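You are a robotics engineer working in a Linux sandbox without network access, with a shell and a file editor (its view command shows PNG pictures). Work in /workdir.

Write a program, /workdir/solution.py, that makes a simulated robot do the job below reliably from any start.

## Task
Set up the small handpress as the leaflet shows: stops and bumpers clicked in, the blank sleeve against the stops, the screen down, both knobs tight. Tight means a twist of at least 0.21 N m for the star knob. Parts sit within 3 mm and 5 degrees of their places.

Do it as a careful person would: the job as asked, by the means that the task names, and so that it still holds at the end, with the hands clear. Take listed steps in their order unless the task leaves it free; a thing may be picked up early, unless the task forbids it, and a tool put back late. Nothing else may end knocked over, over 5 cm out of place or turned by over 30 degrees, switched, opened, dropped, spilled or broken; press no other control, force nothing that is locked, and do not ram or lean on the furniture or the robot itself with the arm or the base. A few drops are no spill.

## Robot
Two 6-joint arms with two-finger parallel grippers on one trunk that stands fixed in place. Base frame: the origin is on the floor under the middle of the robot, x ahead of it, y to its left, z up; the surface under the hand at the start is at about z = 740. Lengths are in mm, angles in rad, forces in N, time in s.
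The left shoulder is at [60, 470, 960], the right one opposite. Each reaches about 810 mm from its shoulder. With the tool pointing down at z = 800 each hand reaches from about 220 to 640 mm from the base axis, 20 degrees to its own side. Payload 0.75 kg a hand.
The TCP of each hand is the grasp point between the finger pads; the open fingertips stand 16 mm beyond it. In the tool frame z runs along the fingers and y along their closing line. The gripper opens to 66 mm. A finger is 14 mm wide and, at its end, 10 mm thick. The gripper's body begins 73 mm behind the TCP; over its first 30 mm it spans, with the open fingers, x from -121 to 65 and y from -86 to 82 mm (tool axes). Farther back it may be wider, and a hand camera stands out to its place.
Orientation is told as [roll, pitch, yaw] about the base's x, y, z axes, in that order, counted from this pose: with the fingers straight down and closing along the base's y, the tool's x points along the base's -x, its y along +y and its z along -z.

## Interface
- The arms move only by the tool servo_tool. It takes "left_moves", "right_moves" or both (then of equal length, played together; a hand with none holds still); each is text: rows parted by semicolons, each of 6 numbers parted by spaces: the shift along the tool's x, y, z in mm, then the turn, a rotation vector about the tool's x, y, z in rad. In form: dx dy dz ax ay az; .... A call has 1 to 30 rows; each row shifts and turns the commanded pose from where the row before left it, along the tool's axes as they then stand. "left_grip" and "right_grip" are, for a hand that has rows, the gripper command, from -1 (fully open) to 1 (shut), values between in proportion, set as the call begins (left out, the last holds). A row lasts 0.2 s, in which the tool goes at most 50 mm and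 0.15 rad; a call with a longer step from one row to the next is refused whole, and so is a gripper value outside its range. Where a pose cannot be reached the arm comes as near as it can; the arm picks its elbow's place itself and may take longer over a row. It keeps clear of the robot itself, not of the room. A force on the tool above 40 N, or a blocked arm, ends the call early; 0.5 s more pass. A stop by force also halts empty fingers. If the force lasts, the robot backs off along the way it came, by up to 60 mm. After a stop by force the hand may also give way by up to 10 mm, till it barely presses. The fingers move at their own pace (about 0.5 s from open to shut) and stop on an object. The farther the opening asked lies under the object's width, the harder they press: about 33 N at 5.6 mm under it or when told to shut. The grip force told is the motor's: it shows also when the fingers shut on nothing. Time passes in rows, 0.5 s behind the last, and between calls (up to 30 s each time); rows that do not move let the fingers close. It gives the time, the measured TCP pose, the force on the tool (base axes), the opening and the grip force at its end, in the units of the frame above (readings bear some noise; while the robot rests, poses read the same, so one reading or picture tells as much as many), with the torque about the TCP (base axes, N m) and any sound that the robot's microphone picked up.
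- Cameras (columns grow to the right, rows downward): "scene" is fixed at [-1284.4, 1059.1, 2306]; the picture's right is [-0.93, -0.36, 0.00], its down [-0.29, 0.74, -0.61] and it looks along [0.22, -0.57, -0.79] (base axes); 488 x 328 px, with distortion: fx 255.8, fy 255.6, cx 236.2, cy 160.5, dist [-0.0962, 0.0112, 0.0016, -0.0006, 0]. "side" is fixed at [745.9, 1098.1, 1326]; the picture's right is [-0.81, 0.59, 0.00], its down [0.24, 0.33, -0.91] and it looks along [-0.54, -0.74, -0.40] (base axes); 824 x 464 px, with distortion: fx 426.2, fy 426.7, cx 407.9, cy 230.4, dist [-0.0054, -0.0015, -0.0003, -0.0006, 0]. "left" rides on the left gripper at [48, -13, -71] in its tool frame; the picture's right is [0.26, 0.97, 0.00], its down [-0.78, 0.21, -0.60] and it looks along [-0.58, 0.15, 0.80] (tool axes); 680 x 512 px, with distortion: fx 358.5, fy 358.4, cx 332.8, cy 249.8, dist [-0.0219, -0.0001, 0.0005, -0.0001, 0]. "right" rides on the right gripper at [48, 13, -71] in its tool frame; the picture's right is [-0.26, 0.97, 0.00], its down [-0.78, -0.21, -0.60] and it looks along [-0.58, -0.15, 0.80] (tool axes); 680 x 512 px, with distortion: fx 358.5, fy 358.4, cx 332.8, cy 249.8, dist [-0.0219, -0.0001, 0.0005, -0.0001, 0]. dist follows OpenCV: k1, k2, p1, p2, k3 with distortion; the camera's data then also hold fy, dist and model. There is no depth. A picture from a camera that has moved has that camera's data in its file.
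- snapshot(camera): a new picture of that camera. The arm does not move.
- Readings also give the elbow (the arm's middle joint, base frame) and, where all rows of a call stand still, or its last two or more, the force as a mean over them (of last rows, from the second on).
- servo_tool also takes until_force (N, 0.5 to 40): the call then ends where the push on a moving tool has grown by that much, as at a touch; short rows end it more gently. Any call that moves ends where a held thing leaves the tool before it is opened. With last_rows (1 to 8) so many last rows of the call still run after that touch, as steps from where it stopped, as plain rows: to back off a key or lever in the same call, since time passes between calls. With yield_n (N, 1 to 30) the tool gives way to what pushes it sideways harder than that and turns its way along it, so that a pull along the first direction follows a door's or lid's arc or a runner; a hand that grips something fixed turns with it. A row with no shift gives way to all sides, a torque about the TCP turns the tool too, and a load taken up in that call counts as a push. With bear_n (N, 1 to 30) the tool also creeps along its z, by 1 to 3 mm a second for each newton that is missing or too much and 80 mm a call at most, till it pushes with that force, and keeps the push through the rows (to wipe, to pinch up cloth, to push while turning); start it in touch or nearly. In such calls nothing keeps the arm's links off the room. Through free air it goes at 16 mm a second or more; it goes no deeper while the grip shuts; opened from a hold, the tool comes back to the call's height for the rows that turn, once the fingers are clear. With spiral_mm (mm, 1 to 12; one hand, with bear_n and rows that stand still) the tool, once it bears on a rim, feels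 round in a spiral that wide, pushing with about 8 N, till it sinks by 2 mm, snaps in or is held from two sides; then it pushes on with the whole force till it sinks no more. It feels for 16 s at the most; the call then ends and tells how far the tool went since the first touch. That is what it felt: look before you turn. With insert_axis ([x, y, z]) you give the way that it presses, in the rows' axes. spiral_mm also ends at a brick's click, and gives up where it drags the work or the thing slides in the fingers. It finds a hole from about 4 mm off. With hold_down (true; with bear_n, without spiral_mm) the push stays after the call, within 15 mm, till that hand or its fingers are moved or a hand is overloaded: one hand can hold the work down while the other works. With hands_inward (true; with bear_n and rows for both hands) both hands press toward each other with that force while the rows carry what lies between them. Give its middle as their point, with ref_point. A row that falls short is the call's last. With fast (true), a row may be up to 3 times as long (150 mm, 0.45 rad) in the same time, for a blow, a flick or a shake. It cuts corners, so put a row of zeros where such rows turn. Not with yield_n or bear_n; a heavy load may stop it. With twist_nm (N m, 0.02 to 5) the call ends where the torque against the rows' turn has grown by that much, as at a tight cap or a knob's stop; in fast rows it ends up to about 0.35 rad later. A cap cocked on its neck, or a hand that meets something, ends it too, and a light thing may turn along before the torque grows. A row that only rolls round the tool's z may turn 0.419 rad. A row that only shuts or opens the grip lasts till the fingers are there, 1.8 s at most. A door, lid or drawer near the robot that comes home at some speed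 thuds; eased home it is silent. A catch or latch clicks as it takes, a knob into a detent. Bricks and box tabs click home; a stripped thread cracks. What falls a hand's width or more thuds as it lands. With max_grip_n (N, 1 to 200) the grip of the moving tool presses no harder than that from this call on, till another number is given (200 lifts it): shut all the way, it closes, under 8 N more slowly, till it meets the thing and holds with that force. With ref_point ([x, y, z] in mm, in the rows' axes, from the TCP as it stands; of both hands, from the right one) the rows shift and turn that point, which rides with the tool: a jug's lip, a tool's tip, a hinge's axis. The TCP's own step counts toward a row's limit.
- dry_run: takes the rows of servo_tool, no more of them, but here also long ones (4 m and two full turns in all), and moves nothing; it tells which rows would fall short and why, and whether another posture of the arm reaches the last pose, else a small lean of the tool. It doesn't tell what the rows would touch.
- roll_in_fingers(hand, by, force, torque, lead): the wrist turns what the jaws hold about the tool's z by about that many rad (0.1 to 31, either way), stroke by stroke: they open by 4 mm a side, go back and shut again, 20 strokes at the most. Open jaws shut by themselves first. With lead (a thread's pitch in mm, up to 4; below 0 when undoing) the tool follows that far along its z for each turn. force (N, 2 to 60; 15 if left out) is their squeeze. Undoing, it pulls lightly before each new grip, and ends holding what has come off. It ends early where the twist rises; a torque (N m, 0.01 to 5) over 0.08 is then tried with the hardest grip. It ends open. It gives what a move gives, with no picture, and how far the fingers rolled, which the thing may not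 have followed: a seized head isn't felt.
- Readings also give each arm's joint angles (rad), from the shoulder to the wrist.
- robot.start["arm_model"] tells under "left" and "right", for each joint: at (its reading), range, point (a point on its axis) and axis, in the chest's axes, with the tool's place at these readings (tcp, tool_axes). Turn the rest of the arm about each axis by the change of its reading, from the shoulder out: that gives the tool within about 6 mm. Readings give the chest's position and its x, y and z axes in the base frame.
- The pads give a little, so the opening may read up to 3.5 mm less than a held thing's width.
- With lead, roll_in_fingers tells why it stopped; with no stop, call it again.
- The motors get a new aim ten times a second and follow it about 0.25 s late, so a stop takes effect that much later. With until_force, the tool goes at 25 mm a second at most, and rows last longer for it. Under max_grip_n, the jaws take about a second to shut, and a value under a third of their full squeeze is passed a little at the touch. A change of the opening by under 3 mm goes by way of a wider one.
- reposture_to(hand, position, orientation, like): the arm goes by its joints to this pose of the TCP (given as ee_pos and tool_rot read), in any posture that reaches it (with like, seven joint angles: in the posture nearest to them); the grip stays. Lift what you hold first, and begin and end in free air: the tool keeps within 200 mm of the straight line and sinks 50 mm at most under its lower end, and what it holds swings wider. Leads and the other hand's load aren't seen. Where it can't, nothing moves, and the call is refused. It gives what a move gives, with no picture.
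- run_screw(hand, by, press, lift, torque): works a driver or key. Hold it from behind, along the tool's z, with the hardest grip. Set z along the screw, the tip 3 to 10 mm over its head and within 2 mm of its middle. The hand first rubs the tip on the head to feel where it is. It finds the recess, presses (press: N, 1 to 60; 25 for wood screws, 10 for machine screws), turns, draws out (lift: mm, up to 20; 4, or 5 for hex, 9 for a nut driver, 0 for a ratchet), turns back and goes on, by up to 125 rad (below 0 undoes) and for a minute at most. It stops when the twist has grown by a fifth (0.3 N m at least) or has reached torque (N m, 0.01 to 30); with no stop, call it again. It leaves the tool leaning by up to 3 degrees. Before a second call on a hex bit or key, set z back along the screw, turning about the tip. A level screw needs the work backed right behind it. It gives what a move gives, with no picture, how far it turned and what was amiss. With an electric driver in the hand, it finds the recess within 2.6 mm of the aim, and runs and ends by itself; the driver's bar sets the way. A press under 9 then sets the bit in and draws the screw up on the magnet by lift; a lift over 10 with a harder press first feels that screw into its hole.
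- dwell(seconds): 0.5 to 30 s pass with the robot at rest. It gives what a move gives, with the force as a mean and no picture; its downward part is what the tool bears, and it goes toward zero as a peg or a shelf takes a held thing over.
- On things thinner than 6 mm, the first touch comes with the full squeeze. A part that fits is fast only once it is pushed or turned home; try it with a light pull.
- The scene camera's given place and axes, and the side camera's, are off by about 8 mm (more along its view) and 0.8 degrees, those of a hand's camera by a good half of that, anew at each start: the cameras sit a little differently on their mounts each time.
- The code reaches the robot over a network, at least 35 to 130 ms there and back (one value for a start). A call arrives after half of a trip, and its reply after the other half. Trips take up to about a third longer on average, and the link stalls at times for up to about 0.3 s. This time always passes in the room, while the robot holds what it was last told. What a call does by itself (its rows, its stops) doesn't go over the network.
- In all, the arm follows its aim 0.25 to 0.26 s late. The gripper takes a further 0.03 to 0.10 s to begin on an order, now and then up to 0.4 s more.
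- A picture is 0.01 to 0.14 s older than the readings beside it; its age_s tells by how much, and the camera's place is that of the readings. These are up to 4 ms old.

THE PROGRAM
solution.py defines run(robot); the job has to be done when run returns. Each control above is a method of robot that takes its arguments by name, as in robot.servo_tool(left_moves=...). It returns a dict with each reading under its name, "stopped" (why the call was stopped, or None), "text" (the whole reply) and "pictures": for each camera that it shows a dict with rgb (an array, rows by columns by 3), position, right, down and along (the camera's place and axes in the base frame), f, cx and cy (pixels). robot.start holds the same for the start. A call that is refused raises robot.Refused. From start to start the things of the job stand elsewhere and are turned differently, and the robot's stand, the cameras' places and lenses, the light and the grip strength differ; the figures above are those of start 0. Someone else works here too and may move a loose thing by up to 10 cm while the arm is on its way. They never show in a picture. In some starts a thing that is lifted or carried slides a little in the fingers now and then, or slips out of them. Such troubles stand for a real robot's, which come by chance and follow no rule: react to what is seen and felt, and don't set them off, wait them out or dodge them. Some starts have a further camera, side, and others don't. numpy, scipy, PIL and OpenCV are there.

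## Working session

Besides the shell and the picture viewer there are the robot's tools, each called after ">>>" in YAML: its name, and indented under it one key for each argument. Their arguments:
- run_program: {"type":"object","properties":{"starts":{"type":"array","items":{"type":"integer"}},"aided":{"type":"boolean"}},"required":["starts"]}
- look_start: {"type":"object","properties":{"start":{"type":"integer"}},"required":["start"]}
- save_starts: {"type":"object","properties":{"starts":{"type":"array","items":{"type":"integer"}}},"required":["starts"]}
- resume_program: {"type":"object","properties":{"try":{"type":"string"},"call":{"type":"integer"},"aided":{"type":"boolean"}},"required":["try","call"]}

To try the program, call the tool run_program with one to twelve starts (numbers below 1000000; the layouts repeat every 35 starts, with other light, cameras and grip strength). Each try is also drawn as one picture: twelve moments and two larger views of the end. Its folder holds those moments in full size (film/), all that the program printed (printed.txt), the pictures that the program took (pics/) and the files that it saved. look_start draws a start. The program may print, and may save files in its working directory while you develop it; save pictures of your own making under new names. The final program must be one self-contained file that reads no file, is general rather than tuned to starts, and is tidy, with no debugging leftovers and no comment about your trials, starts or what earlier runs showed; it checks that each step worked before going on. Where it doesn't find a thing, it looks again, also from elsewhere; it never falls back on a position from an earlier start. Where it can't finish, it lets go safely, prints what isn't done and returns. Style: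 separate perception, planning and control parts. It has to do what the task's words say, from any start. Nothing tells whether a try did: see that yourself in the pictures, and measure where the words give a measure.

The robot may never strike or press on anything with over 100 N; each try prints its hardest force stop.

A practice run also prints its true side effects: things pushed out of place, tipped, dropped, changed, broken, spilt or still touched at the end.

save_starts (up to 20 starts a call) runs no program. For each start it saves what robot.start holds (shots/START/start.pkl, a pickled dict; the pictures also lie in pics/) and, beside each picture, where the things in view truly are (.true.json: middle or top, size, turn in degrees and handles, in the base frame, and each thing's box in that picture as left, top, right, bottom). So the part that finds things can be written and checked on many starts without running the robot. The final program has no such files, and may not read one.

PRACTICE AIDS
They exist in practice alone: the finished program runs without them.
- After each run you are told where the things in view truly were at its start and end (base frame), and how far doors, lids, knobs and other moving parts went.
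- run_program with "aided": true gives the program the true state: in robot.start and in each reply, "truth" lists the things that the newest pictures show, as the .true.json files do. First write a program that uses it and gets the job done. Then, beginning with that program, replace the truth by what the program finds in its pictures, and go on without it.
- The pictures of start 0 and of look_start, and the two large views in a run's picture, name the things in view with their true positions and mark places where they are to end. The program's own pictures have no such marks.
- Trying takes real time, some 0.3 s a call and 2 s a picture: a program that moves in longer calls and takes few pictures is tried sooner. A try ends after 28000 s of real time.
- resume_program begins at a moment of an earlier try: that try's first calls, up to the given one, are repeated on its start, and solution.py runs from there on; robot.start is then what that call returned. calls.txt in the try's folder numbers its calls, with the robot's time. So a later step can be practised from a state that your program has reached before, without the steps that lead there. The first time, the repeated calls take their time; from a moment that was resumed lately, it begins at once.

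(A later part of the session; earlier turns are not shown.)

```bash
cd /workdir; cat src/50_control.py src/52_moves.py
```

```text
# ----------------------------------------------------------------------------
# Control: the arms
# ----------------------------------------------------------------------------

SUBSETS = np.array(list(itertools.product((0.0, 1.0), repeat=6))[1:])


class Arm:
    """What an arm reads, and where its motors were last told to go."""

    JERK = np.array([1.4, 2.2, 2.8, 2.8, 2.8, 2.4]) * 1e-3  # scatter of where a joint comes to rest
    SAG = np.array([0, -19, -7, 2, 0, 0]) * 1e-3            # aim less angle, in the middle of the play
    STIFFNESS = np.array([100, 350, 350, 25, 60, 20]) * 1e3  # N mm per rad

    def __init__(self, name, start):
        self.name = name
        self.side = 1 if name == "left" else -1
        self.chain = Chain(start["arm_model"][name], np.array(start["chest position"]))
        self.read(start)
        self.eye = Eye(self.chain, start["pictures"][name], self.q)
        self.aim = self.q.copy()
        self.play = np.array([1.2, 13, 5, 2, 3, 2]) * 1e-3     # lag of a joint behind its aim, from friction
        self.sag = self.SAG.copy()
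        self.lean = np.zeros(6)     # the side of the play on which each joint is
        self.astray = False         # is the record of the aim in doubt?
        self.held, self.grasp, self.style = None, None, None    # a thing, its pose in the tool's frame, its Grasp
        self.source = None          # the tool's pose and opening where it took that thing up
        self.shunned = []           # joint angles near which something has gone wrong

    def refined(self, q, told):
        """The joint readings, made finer by a reading of the tool's pose."""
        weight = np.array([10, 10, 10, 2000, 2000, 2000.0])
        rows = self.chain.jacobian(q, told[:3, 3]) * weight[:, None]
        miss = twist_between(self.chain.forward(q), told) * weight
        return q + np.linalg.solve(rows.T @ rows + np.eye(6) * 2e5, rows.T @ miss)

    def read(self, reply):
        axes = Rotation.from_euler("xyz", reply[self.name + "_tool_rot"]).as_matrix() @ DOWN
        q = np.array(reply[self.name + "_joint angles"])[Chain.JOINTS]
        self.q = self.refined(q, pose(reply[self.name + "_ee_pos"], axes))
        self.opening = reply[self.name + "_gripper_width"]
        self.squeeze = reply[self.name + "_finger_force"]
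        self.force = np.array(reply.get(self.name + "_mean force", reply[self.name + "_wrist_force"]))
        self.torque = np.array(reply[self.name + "_ft_torque"])

    @property
    def tool(self):
        return self.eye.tool(self.q)

    def is_empty(self):
        """Have the fingers lost what they held?"""
        return self.opening < 0.45 * self.style.width

    def reach(self, T, margin=0.0):
        """The joint readings at which the tool truly has a pose, and whether they are allowed."""
        q = self.chain.solve(T) - self.eye.offsets
        low = np.maximum(self.chain.low + 0.05, [-4, -4, 0.56, -4, 0.15, -4]) + margin
        return q, np.all((q > low) & (q < self.chain.high - [0.05, 0, 0.05, 0.05, 0.05, 0.05] - margin), -1)

    def solve(self, T, margin=0.0):
        q, allowed = self.reach(T, margin)
        return q if allowed else None

    def aims(self, path):
        """Aims that lead the joints along a path in spite of their friction."""
        aims, before = [], self.q
        for q in path:
            self.lean = np.where(np.abs(q - before) > 3e-4, np.sign(q - before), self.lean)
            aims.append(q + self.sag + self.lean * self.play)
            before = q
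        return aims

    def rates(self, point):
        """Shift of a point of the tool, and the tool's turn, per joint."""
        return self.chain.jacobian(self.q + self.eye.offsets, carry(self.tool, point))

    def load(self, force, point):
        """How far the aims must lie beyond the joints for a point of the tool to exert a force."""
        return force @ self.rates(point)[:3] / self.STIFFNESS

    def trim(self, T, point, lever, height=1.0):
        """The joint steps that bring a point of the tool nearest to where it is at pose T, and the error now.

        Joints move in little jerks, so those with a long lever are spared for small errors.
        Turns count at the given lever, errors along the shoulder's arc with the weight height.
        """
        rows, weight = self.rates(point), np.diag([1.0, 1.0, 1.0, lever, lever, lever])
        arc = unit(rows[:3, 1])
        weight[:3, :3] -= (1 - height) * np.outer(arc, arc)
        miss = weight @ np.r_[carry(T, point) - carry(self.tool, point), twist_between(self.tool, T)[3:]]
        rows = weight @ rows * SUBSETS[:, None]
        steps = np.linalg.solve(rows.swapaxes(1, 2) @ rows + 300 * np.eye(6), (miss @ rows)[..., None])[..., 0]
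        costs = (np.sum((np.einsum("nij,nj->ni", rows, steps) - miss) ** 2, 1)
                 + 0.6 * np.sum((rows * self.JERK) ** 2, (1, 2)) + 300 * np.sum(steps ** 2, 1))
        return steps[costs.argmin()], np.linalg.norm(miss)

    def learn(self, before):
        """After a move through free air: where does the play lie now?"""
        lag = self.aim - self.q
        surprise = ((self.q - before) * self.lean > 0.002) * (lag - self.lean * self.play - self.sag)
        self.play = np.clip(self.play + 0.12 * self.lean * np.clip(surprise, -0.008, 0.008), 0, 0.03)
        sag = np.clip(self.sag + 0.3 * np.clip(surprise, -0.015, 0.015), lag - self.play - 0.007,
                      lag + self.play + 0.007)
        self.sag = np.clip(sag, self.SAG - 0.018, self.SAG + 0.018)


class Rig:
    """Both arms, and the calls that move them."""

    ROW_SHIFT, ROW_TURN, ROWS = 48.0, 0.145, 30

    def __init__(self, robot):
        self.robot = robot
        self.sounds = []
        self.left, self.right = self.arms = [Arm(name, robot.start) for name in HANDS]
        for arm in self.arms:
            self.sync(arm)

    def other(self, arm):
        return self.right if arm is self.left else self.left

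    def take_in(self, reply):
        for arm in self.arms:
            arm.read(reply)
            if arm.held:
                arm.held.pose = arm.tool @ arm.grasp
        self.reply = reply
        self.sounds += [line for line in reply["text"].splitlines() if line.startswith("heard")]
        return reply["stopped"]

    def sync(self, arm):
        """Tie the record of an arm's aim to its true command again, without moving it."""
        arm.aim, arm.lean, arm.astray = arm.q + arm.sag, np.zeros(6), False
        T = arm.chain.forward(arm.aim)
        angles = Rotation.from_matrix(T[:3, :3] @ DOWN).as_euler("xyz")
        self.take_in(self.robot.reposture_to(hand=arm.name, position=T[:3, 3].tolist(), orientation=angles.tolist(),
                                             like=np.insert(arm.q, 2, 0).tolist()))

    def send(self, aims, openings=None, **options):
        """Play joint aims, one list for each arm that moves. Returns why it stopped early, if it did."""
        arms = list(aims)
        steps = [[arm.aim for arm in arms]]
        for goals in zip(*aims.values()):
            starts = steps[-1]
            twists = np.array([twist_between(arm.chain.forward(a), arm.chain.forward(b))
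                               for arm, a, b in zip(arms, starts, goals)])
            count = int(max(np.linalg.norm(twists[:, :3], axis=1).max() / self.ROW_SHIFT,
                            np.linalg.norm(twists[:, 3:], axis=1).max() / self.ROW_TURN) * 1.02) + 1
            steps += [[a + (b - a) * (i + 1) / count for a, b in zip(starts, goals)] for i in range(count)]
        for first in range(0, len(steps) - 1, self.ROWS):
            chunk, call = steps[first:first + self.ROWS + 1], dict(options)
            for k, arm in enumerate(arms):
                poses = [arm.chain.forward(step[k]) for step in chunk]
                rows = [inverse(a) @ b for a, b in zip(poses, poses[1:])]
                call[arm.name + "_moves"] = ";".join(
                    " ".join(f"{x:.6f}" for x in (*row[:3, 3], *rotvec(row))) for row in rows)
                arm.aim = chunk[-1][k]
                if openings and arm in openings:
                    call[arm.name + "_grip"] = float(np.clip(1 - 2 * openings[arm] / FULL_OPENING, -1, 1))
            stopped = self.take_in(self.robot.servo_tool(**call))
            if stopped:
                for arm in arms:
                    arm.aim, arm.lean, arm.astray = arm.q + arm.sag, np.zeros(6), True
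            for arm in arms:
                if arm.held and (arm.is_empty() or "left the tool" in (stopped or "")):
                    raise Failure(f"the {arm.held.kind.name} slipped from the fingers")
            if stopped:
                return stopped
        return None

    def follow(self, paths, openings=None, rest=0, **options):
        """Move through free air along paths of joint readings."""
        for arm in paths:
            if arm.astray:
                self.sync(arm)
        length = max(map(len, paths.values())) + rest
        before = {arm: arm.q for arm in paths}
        aims = {arm: arm.aims(list(path) + [path[-1]] * (length - len(path))) for arm, path in paths.items()}
        stopped = self.send(aims, openings, **options)
        for arm, path in paths.items():
            if not stopped and np.abs(arm.q - path[-1]).max() > 0.04:
                stopped = self.send({arm: [arm.aim] * 3})
            if np.abs(arm.q - path[-1]).max() > 0.07:
                stopped, arm.astray = stopped or "held back", True
            if not stopped:
                arm.learn(before[arm])
        return stopped

    def nudge(self, arm, step):
        """Move joints by small steps. A step too small to overcome their sticking starts from farther back."""
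        before, arm.lean = arm.q, np.sign(step)
        short = (step != 0) & (np.abs(step) < 1.5 * arm.JERK)
        goal = arm.q + step + arm.sag + arm.lean * arm.play
        back = np.where(short, arm.q + arm.sag - arm.lean * (arm.play + 3 * arm.JERK), goal)
        self.send({arm: [back, back, goal] if short.any() else [goal]})
        arm.learn(before)

    def settle(self, arm, T, point=FINGERTIP, tolerance=0.8, lever=50.0, height=1.0, tries=5):
        """Correct the tool's pose till a point of it is where it belongs. Returns the error left."""
        for attempt in range(tries + 1):
            step, error = arm.trim(T, point, lever, height)
            if error < tolerance or attempt == tries:
                return error
            self.nudge(arm, step)

    def sweep(self, arm, goal, pace=1.0, start=None):
        """A straight path of the joints, in as few rows as the pace allows."""
        start = arm.q if start is None else start
        poses = [arm.chain.forward(q) for q in np.linspace(start, goal, 7)]
        twists = np.array([twist_between(a, b) for a, b in zip(poses, poses[1:])])
        rows = 6 * max(np.linalg.norm(twists[:, :3], axis=1).max() / self.ROW_SHIFT,
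                       np.linalg.norm(twists[:, 3:], axis=1).max() / self.ROW_TURN)
        return list(np.linspace(start, goal, int(1.08 * rows / pace) + 2)[1:])

    def look(self, arm):
        picture = self.robot.snapshot(camera=arm.name)["pictures"][arm.name]
        arm.q = arm.refined(arm.q, camera_pose(picture) @ inverse(arm.eye.told_mount))
        if arm.held:
            arm.held.pose = arm.tool @ arm.grasp
        return View(arm.eye, picture, arm.q, arm.opening)


# ----------------------------------------------------------------------------
# Control: moving about among the things
# ----------------------------------------------------------------------------

PARKED = np.array([0.0, -0.25, 2.05, 0.0, 1.35, 0.0])
WAIST, SHOULDER = np.eye(6)[:2]
WIGGLE = np.array([3, 0, 5, 5, 5, 0]) * 1e-3    # about as much as the joints' friction takes up


def blend(A, B, share):
    return nudged(A, share * twist_between(A, B))


class Mover:
    """Moves the hands among the things on the table."""

    def __init__(self, rig, scene):
        self.rig, self.scene = rig, scene

    def ground(self, *without):
        held = [arm.held for arm in self.rig.arms]
        return Ground([thing for thing in self.scene.things if thing not in (*without, *held)], self.scene.table)

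    @staticmethod
    def joints(arm, T):
        q = arm.solve(T, -0.1)
        if q is None:
            raise Failure(f"a pose is out of the {arm.name} arm's reach")
        return q

    @staticmethod
    def above(arm, T, height):
        """Joints for a pose over T, drawn in toward the shoulder where the reach asks for that."""
        inward = unit((arm.chain.shoulder - T[:3, 3]) * [1, 1, 0])
        for back in (0, 5, 10, 20, 40, -20, -50):
            q = arm.solve(shifted(T, height * Z + back * inward), -0.1)
            if q is not None:
                return q
        raise Failure(f"the {arm.name} arm cannot rise from a pose")

    def straight(self, arm, A, B, step):
        twist = twist_between(A, B)
        count = int(max(np.linalg.norm(twist[:3]), 250 * np.linalg.norm(twist[3:])) / step) + 1
        return [self.joints(arm, blend(A, B, (i + 1) / count)) for i in range(count)]

    def run(self, arm, path, opening=None, rest=0):
        stopped = self.rig.follow({arm: path}, None if opening is None else {arm: opening}, rest)
        if stopped:
            arm.shunned.append(path[-1])
            raise Failure(f"the {arm.name} arm was {stopped}")

    def line(self, arm, T, step=12.0, opening=None, rest=0):
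        """Go straight to a pose through free air; step is the way per row."""
        self.run(arm, self.straight(arm, arm.tool, T, step), opening, rest)

    def travel(self, arm, goal, opening=None, rest=0):
        """Go to a pose: up, across and down, as high as the things on the way ask."""
        ground, start = self.ground(), arm.tool
        points = hand_points(arm, arm.opening if opening is None else opening)[::2]
        if arm.held:
            points = np.r_[points, carry(arm.grasp, arm.held.shape.edges[:, 0])]
        pace = 0.6 if arm.held else 1.0
        for height in np.arange(min(start[2, 3], goal[2, 3]), 1150, 20):
            rise, fall = ([self.above(arm, T, h) for h in np.linspace(0, max(height - T[2, 3], 0), 1 + int(
                np.ceil(max(height - T[2, 3], 0) / (36 * pace))))] for T in (start, goal))
            across = self.rig.sweep(arm, fall[-1], pace, rise[-1])
            checked = [rise[-1], *across]
            checked += [(a + b) / 2 for a, b in zip(checked, across)]
            if all(ground.headroom(carry(arm.eye.tool(q), points), 12) > 18 for q in checked):
                return self.run(arm, rise[1:] + across + fall[-2::-1], opening, rest)
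        raise Failure(f"the {arm.name} arm finds no free way")

    def park(self, arm):
        if np.abs(arm.q - PARKED).max() > 0.2:
            self.travel(arm, arm.eye.tool(PARKED))

    def rise(self, arm, height, step=10.0, rest=0):
        self.line(arm, arm.eye.tool(self.above(arm, arm.tool, height)), step, rest=rest)

    def hover(self, arm, T, distance, opening):
        """A free pose near T from which the hand's camera sees what the fingers reach at T."""
        ground, points = self.ground(), hand_points(arm, opening)[::2]
        for share in (1.0, 0.6, 0.3):
            S = shifted(T, distance * unit((1 - share) * Z - share * T[:3, 2]))
            if arm.solve(S) is not None and ground.headroom(carry(S, points), 12) > 18:
                return S
        return arm.eye.tool(self.above(arm, T, distance))

    def grip(self, arm, opening, force=200):
        self.rig.send({arm: [arm.aim]}, {arm: opening}, max_grip_n=force)

    def bear(self, arm, poses, force, point, **options):
        """Follow poses while a point of the tool exerts a force."""
        load = arm.load(force, point)
        return self.rig.send({arm: [aim + load for aim in arm.aims([self.joints(arm, T) for T in poses])]}, **options)

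    def drag(self, arm, shift):
        """Shift the tool against the friction of what it pulls, and ease off. Returns how far it came."""
        start, length, way = arm.tool, np.linalg.norm(shift), unit(shift)
        force, came = 4 * way, np.zeros(3)
        while came @ way < length - 2.5 and np.linalg.norm(force) < 36:
            goal = (came @ way + min(8, 0.6 * (length - came @ way))) * way
            aim = self.joints(arm, shifted(start, goal)) + arm.sag + arm.load(force, FINGERTIP)
            if self.rig.send({arm: [aim] * 2}):
                break
            came, before = carry(arm.tool, FINGERTIP) - carry(start, FINGERTIP), came
            aside = came - (came @ way) * way
            lag = (goal - came) @ way
            force = force + way * (3.0 if (came - before) @ way < 0.3 else np.clip(0.4 * lag, -3, 2)) - 0.3 * aside
            log("   drag", came, force)
        self.rig.sync(arm)
        return carry(arm.tool, FINGERTIP) - carry(start, FINGERTIP)

    @staticmethod
    def swung(arm, T, point, height):
        """The pose from which the shoulder alone lowers a point of the tool by a height to where it is at T."""
        q = Mover.joints(arm, T)
        return arm.eye.tool(q - SHOULDER * height / np.linalg.norm((carry(T, point) - arm.chain.shoulder)[:2]))

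    def lower(self, arm, point, way, force, wiggle=1.0):
        """Lower the tool by the shoulder, so that it does not stray, and bear down. Returns how far it sank."""
        start, load = carry(arm.tool, point), arm.load(-force * Z, point)
        still = arm.q + arm.sag + SHOULDER * arm.play
        down = SHOULDER * way / -arm.rates(point)[2, 1]
        aims = [still + share * down + share ** 2 * load for share in ((0.3, 0.7, 1) if way else (1,))]
        if wiggle:
            aims += [aims[-1] + wiggle * WIGGLE * [a, 0, b, -a, b, 0] for a, b in ((1, 0), (0, 1), (-1, 0), (0, -1), (0, 0))]
        arm.lean = SHOULDER.copy()
        self.rig.send({arm: aims})
        return start[2] - carry(arm.tool, point)[2]

    def seek(self, arm, T, point, sight, depth, force, capture, taps, test=None):
        """Tap round the place where a point of the tool touches at pose T, till it sinks by a depth or passes a test.

        A picture tells that place least well along its line of sight; the height of the touches makes up for that.
        Without a test, the first tap goes wide on purpose, to learn that height.
        """
        centre = carry(T, point)
        places = np.indices((49, 49)).reshape(2, -1).T * 0.25 - 6

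        def here():
            return carry(arm.tool, point) - centre

        def caught(offset):
            return np.exp(-(np.sum((places - offset[..., None, :]) ** 2, -1) / capture ** 2) ** 2)

        catches, untried = caught(places), np.ones(len(places))
        heights, drift = [], np.zeros(2)
        for tap in range(taps):
            surface = np.median(heights) if heights else 0.0
            squared = np.sum((places - sight[:2] * surface * sight[2] / (sight[2] ** 2 + 0.15)) ** 2, 1)
            belief = untried * (np.exp(-squared / 2) + 0.08 * np.exp(-squared / 10))
            if tap == 0 and not test:
                belief = caught(3.5 * unit(T[:2, 1]))
            chances = catches @ belief
            goal = self.swung(arm, shifted(T, np.r_[places[chances.argmax()] - drift, surface]), point, 5.0)
            if here()[2] < surface + 3:
                self.rig.nudge(arm, SHOULDER * (surface + 5 - here()[2]) / arm.rates(point)[2, 1])
            for attempt in range(8):
                arc = arm.rates(point)[:3, 1]
                landing = (here() + arc * (surface - here()[2]) / arc[2])[:2]
                if caught(landing + drift) @ belief > (0.7 - 0.06 * attempt) * chances.max() * (1 if heights or test else 0.1):
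                    break
                self.rig.nudge(arm, arm.trim(goal, point, 40.0, 0.3)[0])
            sank = self.lower(arm, point, max(here()[2] - surface, 0.1), force)
            trace = [here()]
            while sank > 0.3 and here()[2] > surface - depth:
                sank = self.lower(arm, point, 0, force)
                trace.append(here())
            log("  tap", tap, attempt, places[chances.argmax()], landing, *trace[:1], *trace[1:][-1:])
            if test() if test else heights and here()[2] <= surface - depth:
                return True
            if trace[-1][2] > 8:
                break
            untried *= 1 - 0.8 * caught(np.array([landing, *np.array(trace)[:, :2]])).max(0)
            drift += 0.3 * (np.clip(trace[0][:2] - landing, -1, 1) - drift)
            heights.append(trace[-1][2])
        return False

    def is_tied(self, arm, point):
        """Does a point of the tool stay where it is under a light pull, upward and toward the robot's side?"""
        q, start, rates = arm.q, carry(arm.tool, point), arm.rates(point)
        step = WAIST * -10 * np.sign(rates[0, 0]) / np.linalg.norm(rates[:3, 0]) + SHOULDER * 3.5 / rates[2, 1]
        self.rig.send({arm: arm.aims([q + step / 2, q + step, q + step])})
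        moved = carry(arm.tool, point) - start
        log("   tied?", moved)
        if np.linalg.norm(moved[:2]) > 4:
            return False
        arm.lean = np.zeros(6)
        self.rig.send({arm: [q + arm.sag]})
        return True
```

```bash
cd /workdir; cat src/54_hands.py src/56_fitting.py src/60_job.py
```

```text
# ----------------------------------------------------------------------------
# Control: taking things and letting them go
# ----------------------------------------------------------------------------

class Hands:
    """Takes, carries and leaves things, guided by the hands' cameras."""

    def __init__(self, rig, mover, scene):
        self.rig, self.mover, self.scene = rig, mover, scene

    def reach_for(self, thing, hold):
        """Bring the open fingers round a thing, looking at it on the way. Returns their grasp on it."""
        arm, mover, grasp = hold.arm, self.mover, hold.grasp.on_twin(inverse(thing.pose) @ hold.pose)
        mover.park(self.rig.other(arm))
        mover.travel(arm, mover.hover(arm, hold.tool, 75, hold.opening), hold.opening, rest=1)
        views, before, least = [self.rig.look(arm)], thing.pose, 0.2 if thing.doubted else 0.65 * thing.kind.sure
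        score = first = self.scene.refit_resting(thing, views)
        if score > 0.7 * least:
            mover.line(arm, arm.eye.tool(mover.above(arm, thing.pose @ grasp.tool, 25)), 20, rest=1)
            views.append(self.rig.look(arm))
            self.scene.refit_resting(thing, views)
            score = confirmation(thing.shape, thing.pose, views[1:], self.scene.others(thing))
        log("  reach", thing.kind.name, arm.name, "tilt %.0f" % (grasp.tilt / DEG), hold.opening, twist_between(before, thing.pose) * [1, 1, 1, 57, 57, 57], "%.2f %.2f" % (first, score))
        if score < least or gap(before, thing.pose) > 8 + 6 * thing.doubted:
            thing.pose = before
            raise Failure(f"the {thing.kind.name} is not where it was")
        thing.doubted = False
        T = thing.pose @ grasp.tool
        low = mover.ground(thing).headroom(carry(T, finger_points(hold.opening)))
        T = shifted(T, np.clip(0.6 - low, 0, 1.5) * Z)
        mover.line(arm, shifted(T, 10 * Z))
        self.rig.settle(arm, shifted(T, 10 * Z), tolerance=1.5, tries=2)
        mover.line(arm, T, 6)
        self.rig.settle(arm, T, tolerance=1.0, tries=3)
        return grasp

    def close_on(self, arm, thing, grasp):
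        """Shut the fingers on a thing, which they centre and square between them."""
        self.mover.grip(arm, 0, thing.kind.squeeze)
        if not -5 - 8 * grasp.rough < arm.opening - grasp.width < 2.5 + 5 * grasp.rough:
            arm.shunned.append(arm.q)
            raise Failure(f"the fingers missed the {thing.kind.name}")
        G = inverse(arm.tool) @ thing.pose
        G = shifted(G, -Y * carry(G, carry(grasp.tool, FINGERTIP))[1])
        if not grasp.rough:
            G = turned(G, np.cross(G[:3, :3] @ grasp.tool[:3, 1], Y), FINGERTIP)
        arm.held, arm.grasp, arm.style, arm.source = thing, G, grasp, None

    def pick(self, thing, hold):
        arm = hold.arm
        self.close_on(arm, thing, self.reach_for(thing, hold))
        arm.source = arm.tool, hold.opening
        self.mover.rise(arm, 30, 8, rest=1)
        self.inspect(arm, self.rig.look(arm))

    def put_back(self, arm):
        """Put the held thing down where it was taken up, or else on the highest spot of the bed's free corner."""
        mover, thing = self.mover, arm.held
        T, opening = arm.source or plan_set_aside(arm, self.scene.bed.pose, mover.ground())
        mover.park(self.rig.other(arm))
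        mover.travel(arm, arm.eye.tool(mover.above(arm, T, 25)))
        mover.line(arm, shifted(T, 8 * Z))
        self.rig.settle(arm, shifted(T, 8 * Z), tolerance=1.5, tries=2)
        mover.line(arm, shifted(T, Z), 4)
        self.release(arm, opening)

    def inspect(self, arm, view):
        """Find in the hand's own picture how it holds its thing."""
        G, score = fit_in_hand(arm.held.kind, arm.grasp, view, arm.style.rough)
        log("  inhand", twist_between(arm.grasp, G) * [1, 1, 1, 57, 57, 57], "%.2f" % score, "open", arm.opening)
        arm.grasp, arm.held.pose = G, arm.tool @ G

    def release(self, arm, opening, height=35):
        arm.held = None
        self.mover.grip(arm, opening)
        self.mover.rise(arm, height)

    def set_down(self, hold):
        """Put the held thing down on a stage."""
        arm, mover = hold.arm, self.mover
        thing, local = arm.held, inverse(self.scene.bed.pose) @ hold.pose
        mover.travel(arm, shifted(hold.pose, 25 * Z) @ inverse(arm.grasp), rest=1)
        self.aim(arm)
        goal = self.scene.bed.pose @ local
        T, point = goal @ inverse(arm.grasp), arm.grasp[:3, 3]
        mover.line(arm, mover.swung(arm, T, point, 8))
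        self.rig.settle(arm, mover.swung(arm, T, point, 6), point, tolerance=1.0, tries=3)
        mover.lower(arm, point, thing.place[2] - goal[2, 3], 1.5, wiggle=0)
        log("  set", twist_between(goal, thing.pose) * [1, 1, 1, 57, 57, 57])
        self.release(arm, hold.opening)
        thing.pose = level(*thing.place[:2], goal[2, 3], yaw_of(thing.pose))

    def aim(self, arm):
        """Find the held thing and the bed in one picture, so that the errors of the camera's pose cancel."""
        view = self.rig.look(arm)
        self.inspect(arm, view)
        if not self.scene.refit_bed([view]):
            raise Failure("the bed is not where it was")
        return view

    def hand_over(self, giver, hold):
        """Pass a thing that is held from below to the other hand."""
        thing, taker, mover = giver.held, hold.arm, self.mover
        meeting, twin = plan_meeting(giver, taker, thing.kind, hold.grasp)
        mover.travel(giver, meeting @ inverse(giver.grasp), rest=1)
        self.inspect(giver, self.rig.look(giver))
        opening = min(hold.grasp.width + 20, FULL_OPENING)

        def goal(back):
            return thing.pose @ twin @ hold.grasp.tool @ pose(-back * Z)

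        mover.travel(taker, goal(110), opening)
        views = []
        for back in (60, 22):
            mover.line(taker, goal(back), 20, rest=1)
            views.append(self.rig.look(taker))
            before = thing.pose
            score = self.scene.refit(thing, views, (3, 3, 3, 0.04, 0.04, 0.04))
            giver.grasp = inverse(giver.tool) @ thing.pose
            log("  meet", twist_between(before, thing.pose) * [1, 1, 1, 57, 57, 57], "%.2f" % score)
        mover.line(taker, goal(8), 6)
        self.rig.settle(taker, goal(8), tolerance=1.2, tries=3)
        mover.line(taker, goal(0), 4)
        self.rig.settle(taker, goal(0), tolerance=0.8, tries=3)
        self.close_on(taker, thing, hold.grasp.on_twin(twin))
        giver.held = None
        mover.grip(giver, giver.opening + 8)
        mover.line(giver, giver.tool @ pose(-25 * Z), 6)
        mover.line(giver, giver.tool @ pose(-85 * Z), 30)
        mover.park(giver)
        self.inspect(taker, self.rig.look(taker))

    def touch(self, spot, force):
        """Press on a spot with the shut fingertips. Returns the arm, and how high over the spot they stay."""
        mover = self.mover
        arm, T = plan_touch(self.rig.arms, spot, mover.ground())
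        mover.park(self.rig.other(arm))
        mover.travel(arm, mover.swung(arm, T, FINGERTIP, 22), 0)
        mover.line(arm, mover.swung(arm, T, FINGERTIP, 8))
        self.rig.settle(arm, mover.swung(arm, T, FINGERTIP, 6), tolerance=1.2, tries=3)
        mover.lower(arm, FINGERTIP, arm.tool[2, 3] - T[2, 3], force, wiggle=0)
        return arm, arm.tool[2, 3] - T[2, 3]


# ----------------------------------------------------------------------------
# Control: fitting each part to the press
# ----------------------------------------------------------------------------

class Fitter:
    """Fits the thing that a hand holds to its seat, and checks that it sits."""

    def __init__(self, rig, mover, scene, hands):
        self.rig, self.mover, self.scene, self.hands = rig, mover, scene, hands

    def fit(self, hold):
        ways = {PLATEN: self.platen, STOP: self.peg, BUMPER: self.peg, SLEEVE: self.sleeve, SCREEN: self.screen,
                JAW: self.jaw, KNOB: self.knob, SQUEEGEE: self.squeegee}
        ways[hold.arm.held.kind](hold.arm, hold, inverse(self.scene.bed.pose) @ hold.pose)

    def tool_for(self, arm, local, height=0.0):
        """The tool's pose that brings the held thing a height over a pose in the bed's frame."""
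        return self.scene.bed.pose @ shifted(local, height * Z) @ inverse(arm.grasp)

    def approach(self, arm, local, height):
        self.mover.park(self.rig.other(arm))
        self.mover.travel(arm, arm.eye.tool(self.mover.above(arm, self.tool_for(arm, local), height)), rest=1)
        return self.hands.aim(arm)

    def approach_watched(self, arm, local, height, spot):
        """Approach with a thing that blocks its own hand's view; the other hand's camera watches a spot of the bed."""
        thing, other = arm.held, self.rig.other(arm)
        self.approach(arm, local, height + 9)
        watch = self.hands.observe(other, carry(self.scene.bed.pose, spot), 230, 35)
        self.mover.line(arm, self.tool_for(arm, local, height), rest=1)
        views = [self.rig.look(arm)] + ([self.rig.look(other)] if watch else [])
        score = self.scene.refit(thing, views, (2, 2, 2, 0.03, 0.03, 0.02), (8, 6, 4, 2, 2))
        log("   watched", len(views), twist_between(arm.tool @ arm.grasp, thing.pose) * [1, 1, 1, 57, 57, 57], "%.2f" % score)
        arm.grasp = inverse(arm.tool) @ thing.pose
        self.scene.refit_bed(views)

    def insert(self, arm, local, height, tip, depth, force, capture, test=None):
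        """Feel for the way in with a point of the held thing, which first touches a height over its seat."""
        T, point = self.tool_for(arm, local, height), carry(arm.grasp, tip)
        sight = unit(carry(T, point) - (arm.tool @ arm.eye.mount)[:3, 3])
        self.mover.line(arm, self.mover.swung(arm, T, point, 6))
        if not self.mover.seek(arm, T, point, sight, depth, force, capture, 7, test):
            raise Failure(f"the {arm.held.kind.name} does not go in")

    def sink(self, arm, local, height, force):
        """Lower the held thing straight to a height over its seat. Returns how high over the seat it stays."""
        point, goal = arm.grasp[:3, 3], (self.scene.bed.pose @ local)[2, 3]
        start, way = arm.tool, max(arm.held.place[2] - goal - height, 0.0)
        poses = [shifted(start, -drop * Z) for drop in np.linspace(0, way, int(way / 4) + 2)[1:]]
        self.mover.bear(arm, poses, -0.3 * force * Z, point)
        for _ in range(3):
            left = arm.held.place[2] - goal - height
            if left < 0.7 or self.mover.lower(arm, point, min(left, 3.0), force) < 0.3:
                break
        return arm.held.place[2] - goal

    def platen(self, arm, hold, local):
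        """Dip one corner into the recess, lead it into the recess's corner, and lay the platen down from there."""
        mover, thing = self.mover, arm.held
        self.approach(arm, local, 32)
        bed = self.scene.bed.pose
        end = -np.sign(bed[0, 0])
        side = np.sign((arm.chain.shoulder - thing.place) @ bed[:3, 1])
        corner = local[:3, 3] + (126 * end, 25 * side, 0)

        def lying(pitch, roll, off_end, off_side, height):
            T = turned(local, (-side * roll * DEG, end * pitch * DEG, 0), corner)
            return self.tool_for(arm, shifted(T, (-end * off_end, -side * off_side, 0)), height)

        def lead(a, b, count, force):
            poses = [lying(*values) for values in np.linspace(a, b, count + 1)[1:]]
            mover.bear(arm, poses, bed[:3, :3] @ (np.array(force) * (end, side, -1)), FINGERTIP)
            log("   lead", b, twist_between(bed @ local, thing.pose) * [1, 1, 1, 57, 57, 57], arm.force)

        mover.line(arm, lying(2, 8, 6, 4, 15), 8)
        self.rig.settle(arm, lying(2, 8, 6, 4, 13), tolerance=1.2, lever=120, tries=3)
        lead((2, 8, 6, 4, 13), (2, 8, 6, 4, 4.5), 3, (0, 0, 0))
        self.rig.settle(arm, lying(2, 8, 6, 4, 4.5), tolerance=1.2, lever=120, tries=2)
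        lead((2, 8, 6, 4, 4.5), (2, 8, -2, 4, 4.5), 3, (2.5, 0, 0))
        lead((2, 8, -2, 4, 4.5), (0, 8, -2, 4, 4), 3, (2.5, 0, 0))
        lead((0, 8, -2, 4, 4), (0, 8, -1, -2, 4), 3, (1.5, 2.5, 0))
        lead((0, 8, -1, -2, 4), (0, 0, -1, -1, 2), 5, (1, 2, 1))
        lead((0, 0, -1, -1, 2), (0, 0, 0, 0, 0), 2, (0, 0, 5))
        mover.lower(arm, FINGERTIP, 0, 7)
        left = thing.place[2] - (bed @ local)[2, 3]
        log("   platen left", left, twist_between(bed @ local, thing.pose) * [1, 1, 1, 57, 57, 57])
        if left > 2.5:
            raise Failure("the platen does not go into the recess")
        self.hands.release(arm, hold.opening)

    def peg(self, arm, hold, local):
        """Feel the stem into its hole, let go, and press the head till it clicks."""
        thing, bed = arm.held, self.scene.bed
        self.approach(arm, local, 30)
        self.rig.sounds.clear()
        self.insert(arm, local, STEM, -STEM * Z, 3.5, 2.5, 1.2)
        self.sink(arm, local, 1.0, 2.0)
        self.hands.release(arm, hold.opening, 25)
        thing.pose = bed.pose @ local
        top = thing.place + thing.shape.corners()[:, 2].max() * Z
        for force in (12, 18):
            if any("snap" in sound for sound in self.rig.sounds):
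                break
            arm, left = self.hands.touch(top, force)
            log("   press", force, left, self.rig.sounds)
            self.mover.rise(arm, 25)
        if not any("snap" in sound for sound in self.rig.sounds):
            raise Failure(f"the {thing.kind.name} does not click in")

    def sleeve(self, arm, hold, local):
        """Lay the sleeve just short of the stops, and slide it against them under the fingertips."""
        mover, thing, away = self.mover, arm.held, np.array([4.0, -3.0, 0])
        self.approach(arm, shifted(local, away), 30)
        T = self.tool_for(arm, shifted(local, away))
        T = shifted(T, -mover.ground().headroom(carry(T, finger_points(arm.opening))) * Z)
        mover.line(arm, mover.swung(arm, T, FINGERTIP, 8))
        self.rig.settle(arm, mover.swung(arm, T, FINGERTIP, 6), tolerance=1.2, lever=120, tries=3)
        mover.lower(arm, FINGERTIP, arm.tool[2, 3] - T[2, 3], 0.5, wiggle=0)
        self.hands.release(arm, hold.opening)
        thing.pose = self.scene.bed.pose @ shifted(local, away)
        for attempt in range(4):
            views = [self.hands.observe(arm, carry(self.scene.bed.pose, (-40, 25, 0)), 240, 70)]
            self.scene.refit_bed(views)
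            score = self.scene.refit(thing, views, (4, 4, 0.5, 0.003, 0.003, 0.03))
            miss = twist_between(inverse(self.scene.bed.pose) @ thing.pose, local)
            log("   sleeve", miss * [1, 1, 1, 57, 57, 57], "%.2f" % score)
            if np.abs(miss[:2]).max() + 60 * abs(miss[5]) < 1.2:
                return
            arm, _ = self.hands.touch(thing.place + 3 * Z, 3)
            way = self.scene.bed.pose[:3, :3] @ np.r_[miss[:2] + (-2.5, 2.5), 0]
            start = arm.tool
            mover.bear(arm, [shifted(start, share * way) for share in (0.3, 0.6, 1, 1)], 2.5 * unit(way) - 3 * Z, FINGERTIP)
            log("   slid", (arm.tool[:3, 3] - start[:3, 3]) @ self.scene.bed.pose[:3, :3])
            mover.rise(arm, 25)
            thing.pose = blend(thing.pose, self.scene.bed.pose @ local, 0.7)
        raise Failure("the sleeve does not lie against the stops")

    def screen(self, arm, hold, local):
        """Thread the screen's two holes on the studs."""
        thing, height = arm.held, STUD_TOP - local[2, 3]
        self.approach_watched(arm, local, height + 10, (130, 25, 40))
        self.insert(arm, local, height, (144, 0, 0), 5.0, 1.5, 1.0)
        left = self.sink(arm, local, 0.0, 2.0)
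        log("   screen left", left, twist_between(self.scene.bed.pose @ local, thing.pose) * [1, 1, 1, 57, 57, 57])
        self.hands.release(arm, hold.opening)

    def jaw(self, arm, hold, local):
        height = STUD_TOP - local[2, 3]
        self.approach(arm, local, height + 17)
        self.insert(arm, local, height, 0 * Z, 4.5, 4.0, 1.0)
        left = self.sink(arm, local, 0.5, 2.0)
        log("   jaw left", left, twist_between(self.scene.bed.pose @ local, arm.held.pose) * [1, 1, 1, 57, 57, 57])
        self.hands.release(arm, hold.opening)

    def squeegee(self, arm, hold, local):
        self.approach_watched(arm, local, 28, (*SLOT, 25))
        self.insert(arm, local, 18, 0 * Z, 7.0, 1.5, 1.0)
        left = self.sink(arm, local, 0.0, 2.0)
        log("   squeegee left", left)
        self.hands.release(arm, hold.opening)

    def knob(self, arm, hold, local):
        """Set the knob on its stud and turn it till the thread holds it."""
        height, point = STUD_TOP + 1 - local[2, 3], arm.grasp[:3, 3]
        view = self.approach(arm, local, height + 12)
        local = pose(carry(inverse(self.scene.bed.pose), self.scene.find_stud(hold.pose, [view])), local[:3, :3])

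        def turn(angle, force):
            start = arm.tool
            self.mover.bear(arm, [turned(start, -part * Z, carry(start, point))
                                  for part in np.linspace(0, angle, int(angle / 0.09) + 2)[1:]], -force * Z, point)

        def catches():
            start = arm.tool
            turn(0.5, 2.5)
            if self.mover.is_tied(arm, point):
                return True
            self.mover.line(arm, shifted(start, 6 * Z))
            return False

        self.insert(arm, local, height, 0 * Z, 3.0, 2.5, 1.2, catches)
        turn(hold.arc - 0.5, 0.5)
        thing = arm.held
        self.hands.release(arm, hold.opening)
        thing.pose = level(*thing.place[:2], self.scene.bed_height + STUD_TOP - 0.5, yaw_of(thing.pose))
        self.run_down(thing, local)

    def run_down(self, thing, local):
        """Turn a knob clockwise, stroke by stroke, till it is tight."""
        mover, rig = self.mover, self.rig
        lowest = (self.scene.bed.pose @ local)[2, 3]
        seats = KNOB.twins(level(*thing.place[:2], lowest), 72)
        hold = Access(rig.arms, grasps_for(KNOB), seats, mover.ground(thing)).for_turning(2.4).cheapest()
        arm, grasp, first = hold.arm, hold.grasp.tool, yaw_of(hold.pose)
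        hold.pose = level(*thing.place, first)
        self.hands.reach_for(thing, hold)
        centre = thing.place.copy()
        log("   strokes", hold.grasp.tilt / DEG, hold.arc / DEG)

        def at(angle):
            return level(*centre, first - angle) @ grasp

        def now():
            return wrap(first - yaw_of(arm.tool @ inverse(grasp)) - 1.0) + 1.0

        def arc(end, step):
            return [mover.joints(arm, at(a)) for a in np.linspace(now(), end, int(abs(end - now()) / step) + 2)[1:]]

        def follow_pads():
            across = unit(arm.tool[:3, 1] * [1, 1, 0])
            centre[:] += 0.5 * across * (((arm.tool @ inverse(grasp))[:3, 3] - centre) @ across)

        def stroke(begin, end, opening, step, twist):
            mover.run(arm, arc(begin, 0.135), rest=1)
            mover.grip(arm, opening)
            if abs(arm.opening - 30.5) > 3:
                mover.grip(arm, 44)
                raise Failure("the knob is not on its stud")
            follow_pads()
            stopped = rig.send({arm: arm.aims(arc(end, step))}, twist_nm=twist)
            follow_pads()
            turn = now() - begin
            mover.grip(arm, 44)
            centre[2] = max(centre[2] - turn / (2 * np.pi), lowest)
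            log("   stroke %.0f" % (turn / DEG), centre, stopped or "")
            return turn, bool(stopped)

        total = 0.0
        while total < 9 * 2 * np.pi:
            turn, stopped = stroke(0.0, hold.arc, 28, 0.135, 0.12)
            total += max(turn, 0.3)
            if stopped:
                begin = max(hold.arc / 2 - 0.5, 0.0)
                if stroke(begin, min(begin + 1.0, hold.arc), 0, 0.02, 0.4)[1]:
                    mover.rise(arm, 35)
                    return
        raise Failure("the knob does not get tight")


# ----------------------------------------------------------------------------
# The job
# ----------------------------------------------------------------------------

class Job:
    """Goes through the leaflet's steps."""

    STUD_REACH = 665.0      # how far from a shoulder a knob is easy to turn
    LEEWAY = 44.0           # how far a board may end from where it stood

    def __init__(self, robot):
        self.rig, self.scene = Rig(robot), Scene()
        self.mover = Mover(self.rig, self.scene.things)
        self.hands = Hands(self.rig, self.mover, self.scene)
        self.fitter = Fitter(self.rig, self.mover, self.scene, self.hands)
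        self.homes = {}

    def pull_bed(self):
        """Draw the bed nearer where its studs lie too far away, as far as there is room for that."""
        bed, mover = self.scene.bed, self.mover
        home = self.homes.setdefault(bed, bed.place.copy())
        ground = mover.ground(*[thing for thing in self.scene.things if thing is bed or thing.seat is not None])
        front = carry(bed.pose, np.linspace((-180 * np.sign(bed.pose[0, 0]), -120, -24), (-180 * np.sign(bed.pose[0, 0]), 120, -24), 120))
        studs, way = carry(bed.pose, raised(STUDS, 0)), 0.0
        shoulders = np.array([arm.chain.shoulder for arm in self.rig.arms])
        while (np.linalg.norm((studs[:, None] - shoulders - way * X)[..., :2], axis=2).min(1).max() > self.STUD_REACH
               and np.linalg.norm(bed.place - way * X - home) < self.LEEWAY - 1
               and ground.headroom(front - (way + 10) * X) > 0):
            way += 1
        arm, T = plan_hook(self.rig.arms, bed.pose, mover.ground())
        if way < 8 or arm is None:
            return
        mover.park(self.rig.other(arm))
        mover.travel(arm, shifted(T, 20 * Z), 0)
        self.rig.settle(arm, shifted(T, 20 * Z), tolerance=2)
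        mover.line(arm, T)
        came = mover.drag(arm, -(way + 3) * X)
        mover.line(arm, shifted(arm.tool, 3 * X))
        mover.rise(arm, 30)
        self.scene.move_bed(shifted(bed.pose, (came[0] + 4) * X))
        before = bed.pose
        views = [self.hands.observe(arm, carry(bed.pose, spot), 230, 60, swing) for spot, swing in (((-60, 0, 0), -20), ((60, 25, 0), 15))]
        score = self.scene.refit_bed([view for view in views if view], 8)
        log("pulled", way, came, twist_between(before, bed.pose) * [1, 1, 1, 57, 57, 57], "%.2f" % score, bed.place - home)

    def slide_tray(self, shift):
        """Draw the tray along by one of its blocks, with all that lies on it."""
        tray, mover = self.scene.all(TRAY)[0], self.mover
        self.homes.setdefault(tray, tray.place.copy())
        hold = Access(self.rig.arms, grasps_for(TRAY), [tray.pose], mover.ground(tray)).cheapest()
        if hold is None:
            raise Failure("the tray cannot be grasped")
        arm = hold.arm
        self.hands.reach_for(tray, hold)
        mover.grip(arm, 0)
        riders = [thing for thing in self.scene.things if thing is not tray and thing.seat is None
                  and np.all(np.abs(carry(inverse(tray.pose), thing.place)[:2]) < (170, 128))]
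        came = mover.drag(arm, shift) * [1, 1, 0]
        self.hands.release(arm, hold.opening)
        for thing in (tray, *riders):
            thing.pose = shifted(thing.pose, came)
        log("tray", shift, came)

    def choose(self, kind, seat, detour):
        """The loose thing of a kind that is easiest to bring to a seat, and the first leg of its way."""
        things = [arm.held for arm in self.rig.arms if arm.held] or self.scene.loose(kind)
        legs = [plan_leg(self.rig.arms, thing, self.scene.bed.pose, seat, self.mover.ground(thing), detour)
                for thing in things]
        return min(zip(things, legs), key=lambda pair: pair[1].cost)

    def fetch(self, kind, seat):
        """Get a thing into a hand so that it can be fitted to a seat. Returns the hold for that."""
        detour = 2.0
        for _ in range(12):
            thing, leg = self.choose(kind, seat, detour)
            holder = next((arm for arm in self.rig.arms if arm.held), None)
            log("leg", kind.name, thing.place, "%.1f" % leg.cost, "held" if holder else "", "staged" * leg.staged, "t %.0f" % self.rig.reply["t"])
            if not np.isfinite(leg.cost):
                if holder:
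                    raise Failure(f"there is no place for the {kind.name} as it is held")
                self.slide_tray(-self.LEEWAY * X)
            elif holder is None:
                self.hands.pick(thing, leg.take)
            elif leg.leave.arm is not holder:
                self.hands.hand_over(holder, leg.leave)
            elif leg.staged:
                self.hands.set_down(leg.leave)
                detour += 3
            else:
                return leg.leave
        raise Failure(f"the {kind.name} cannot be grasped so that it fits")

    def step(self, kind, seat):
        if kind in (PLATEN, SLEEVE):
            self.pull_bed()
        hold = self.fetch(kind, seat)
        thing = hold.arm.held
        self.fitter.fit(hold)
        self.scene.settle(thing, seat)
```

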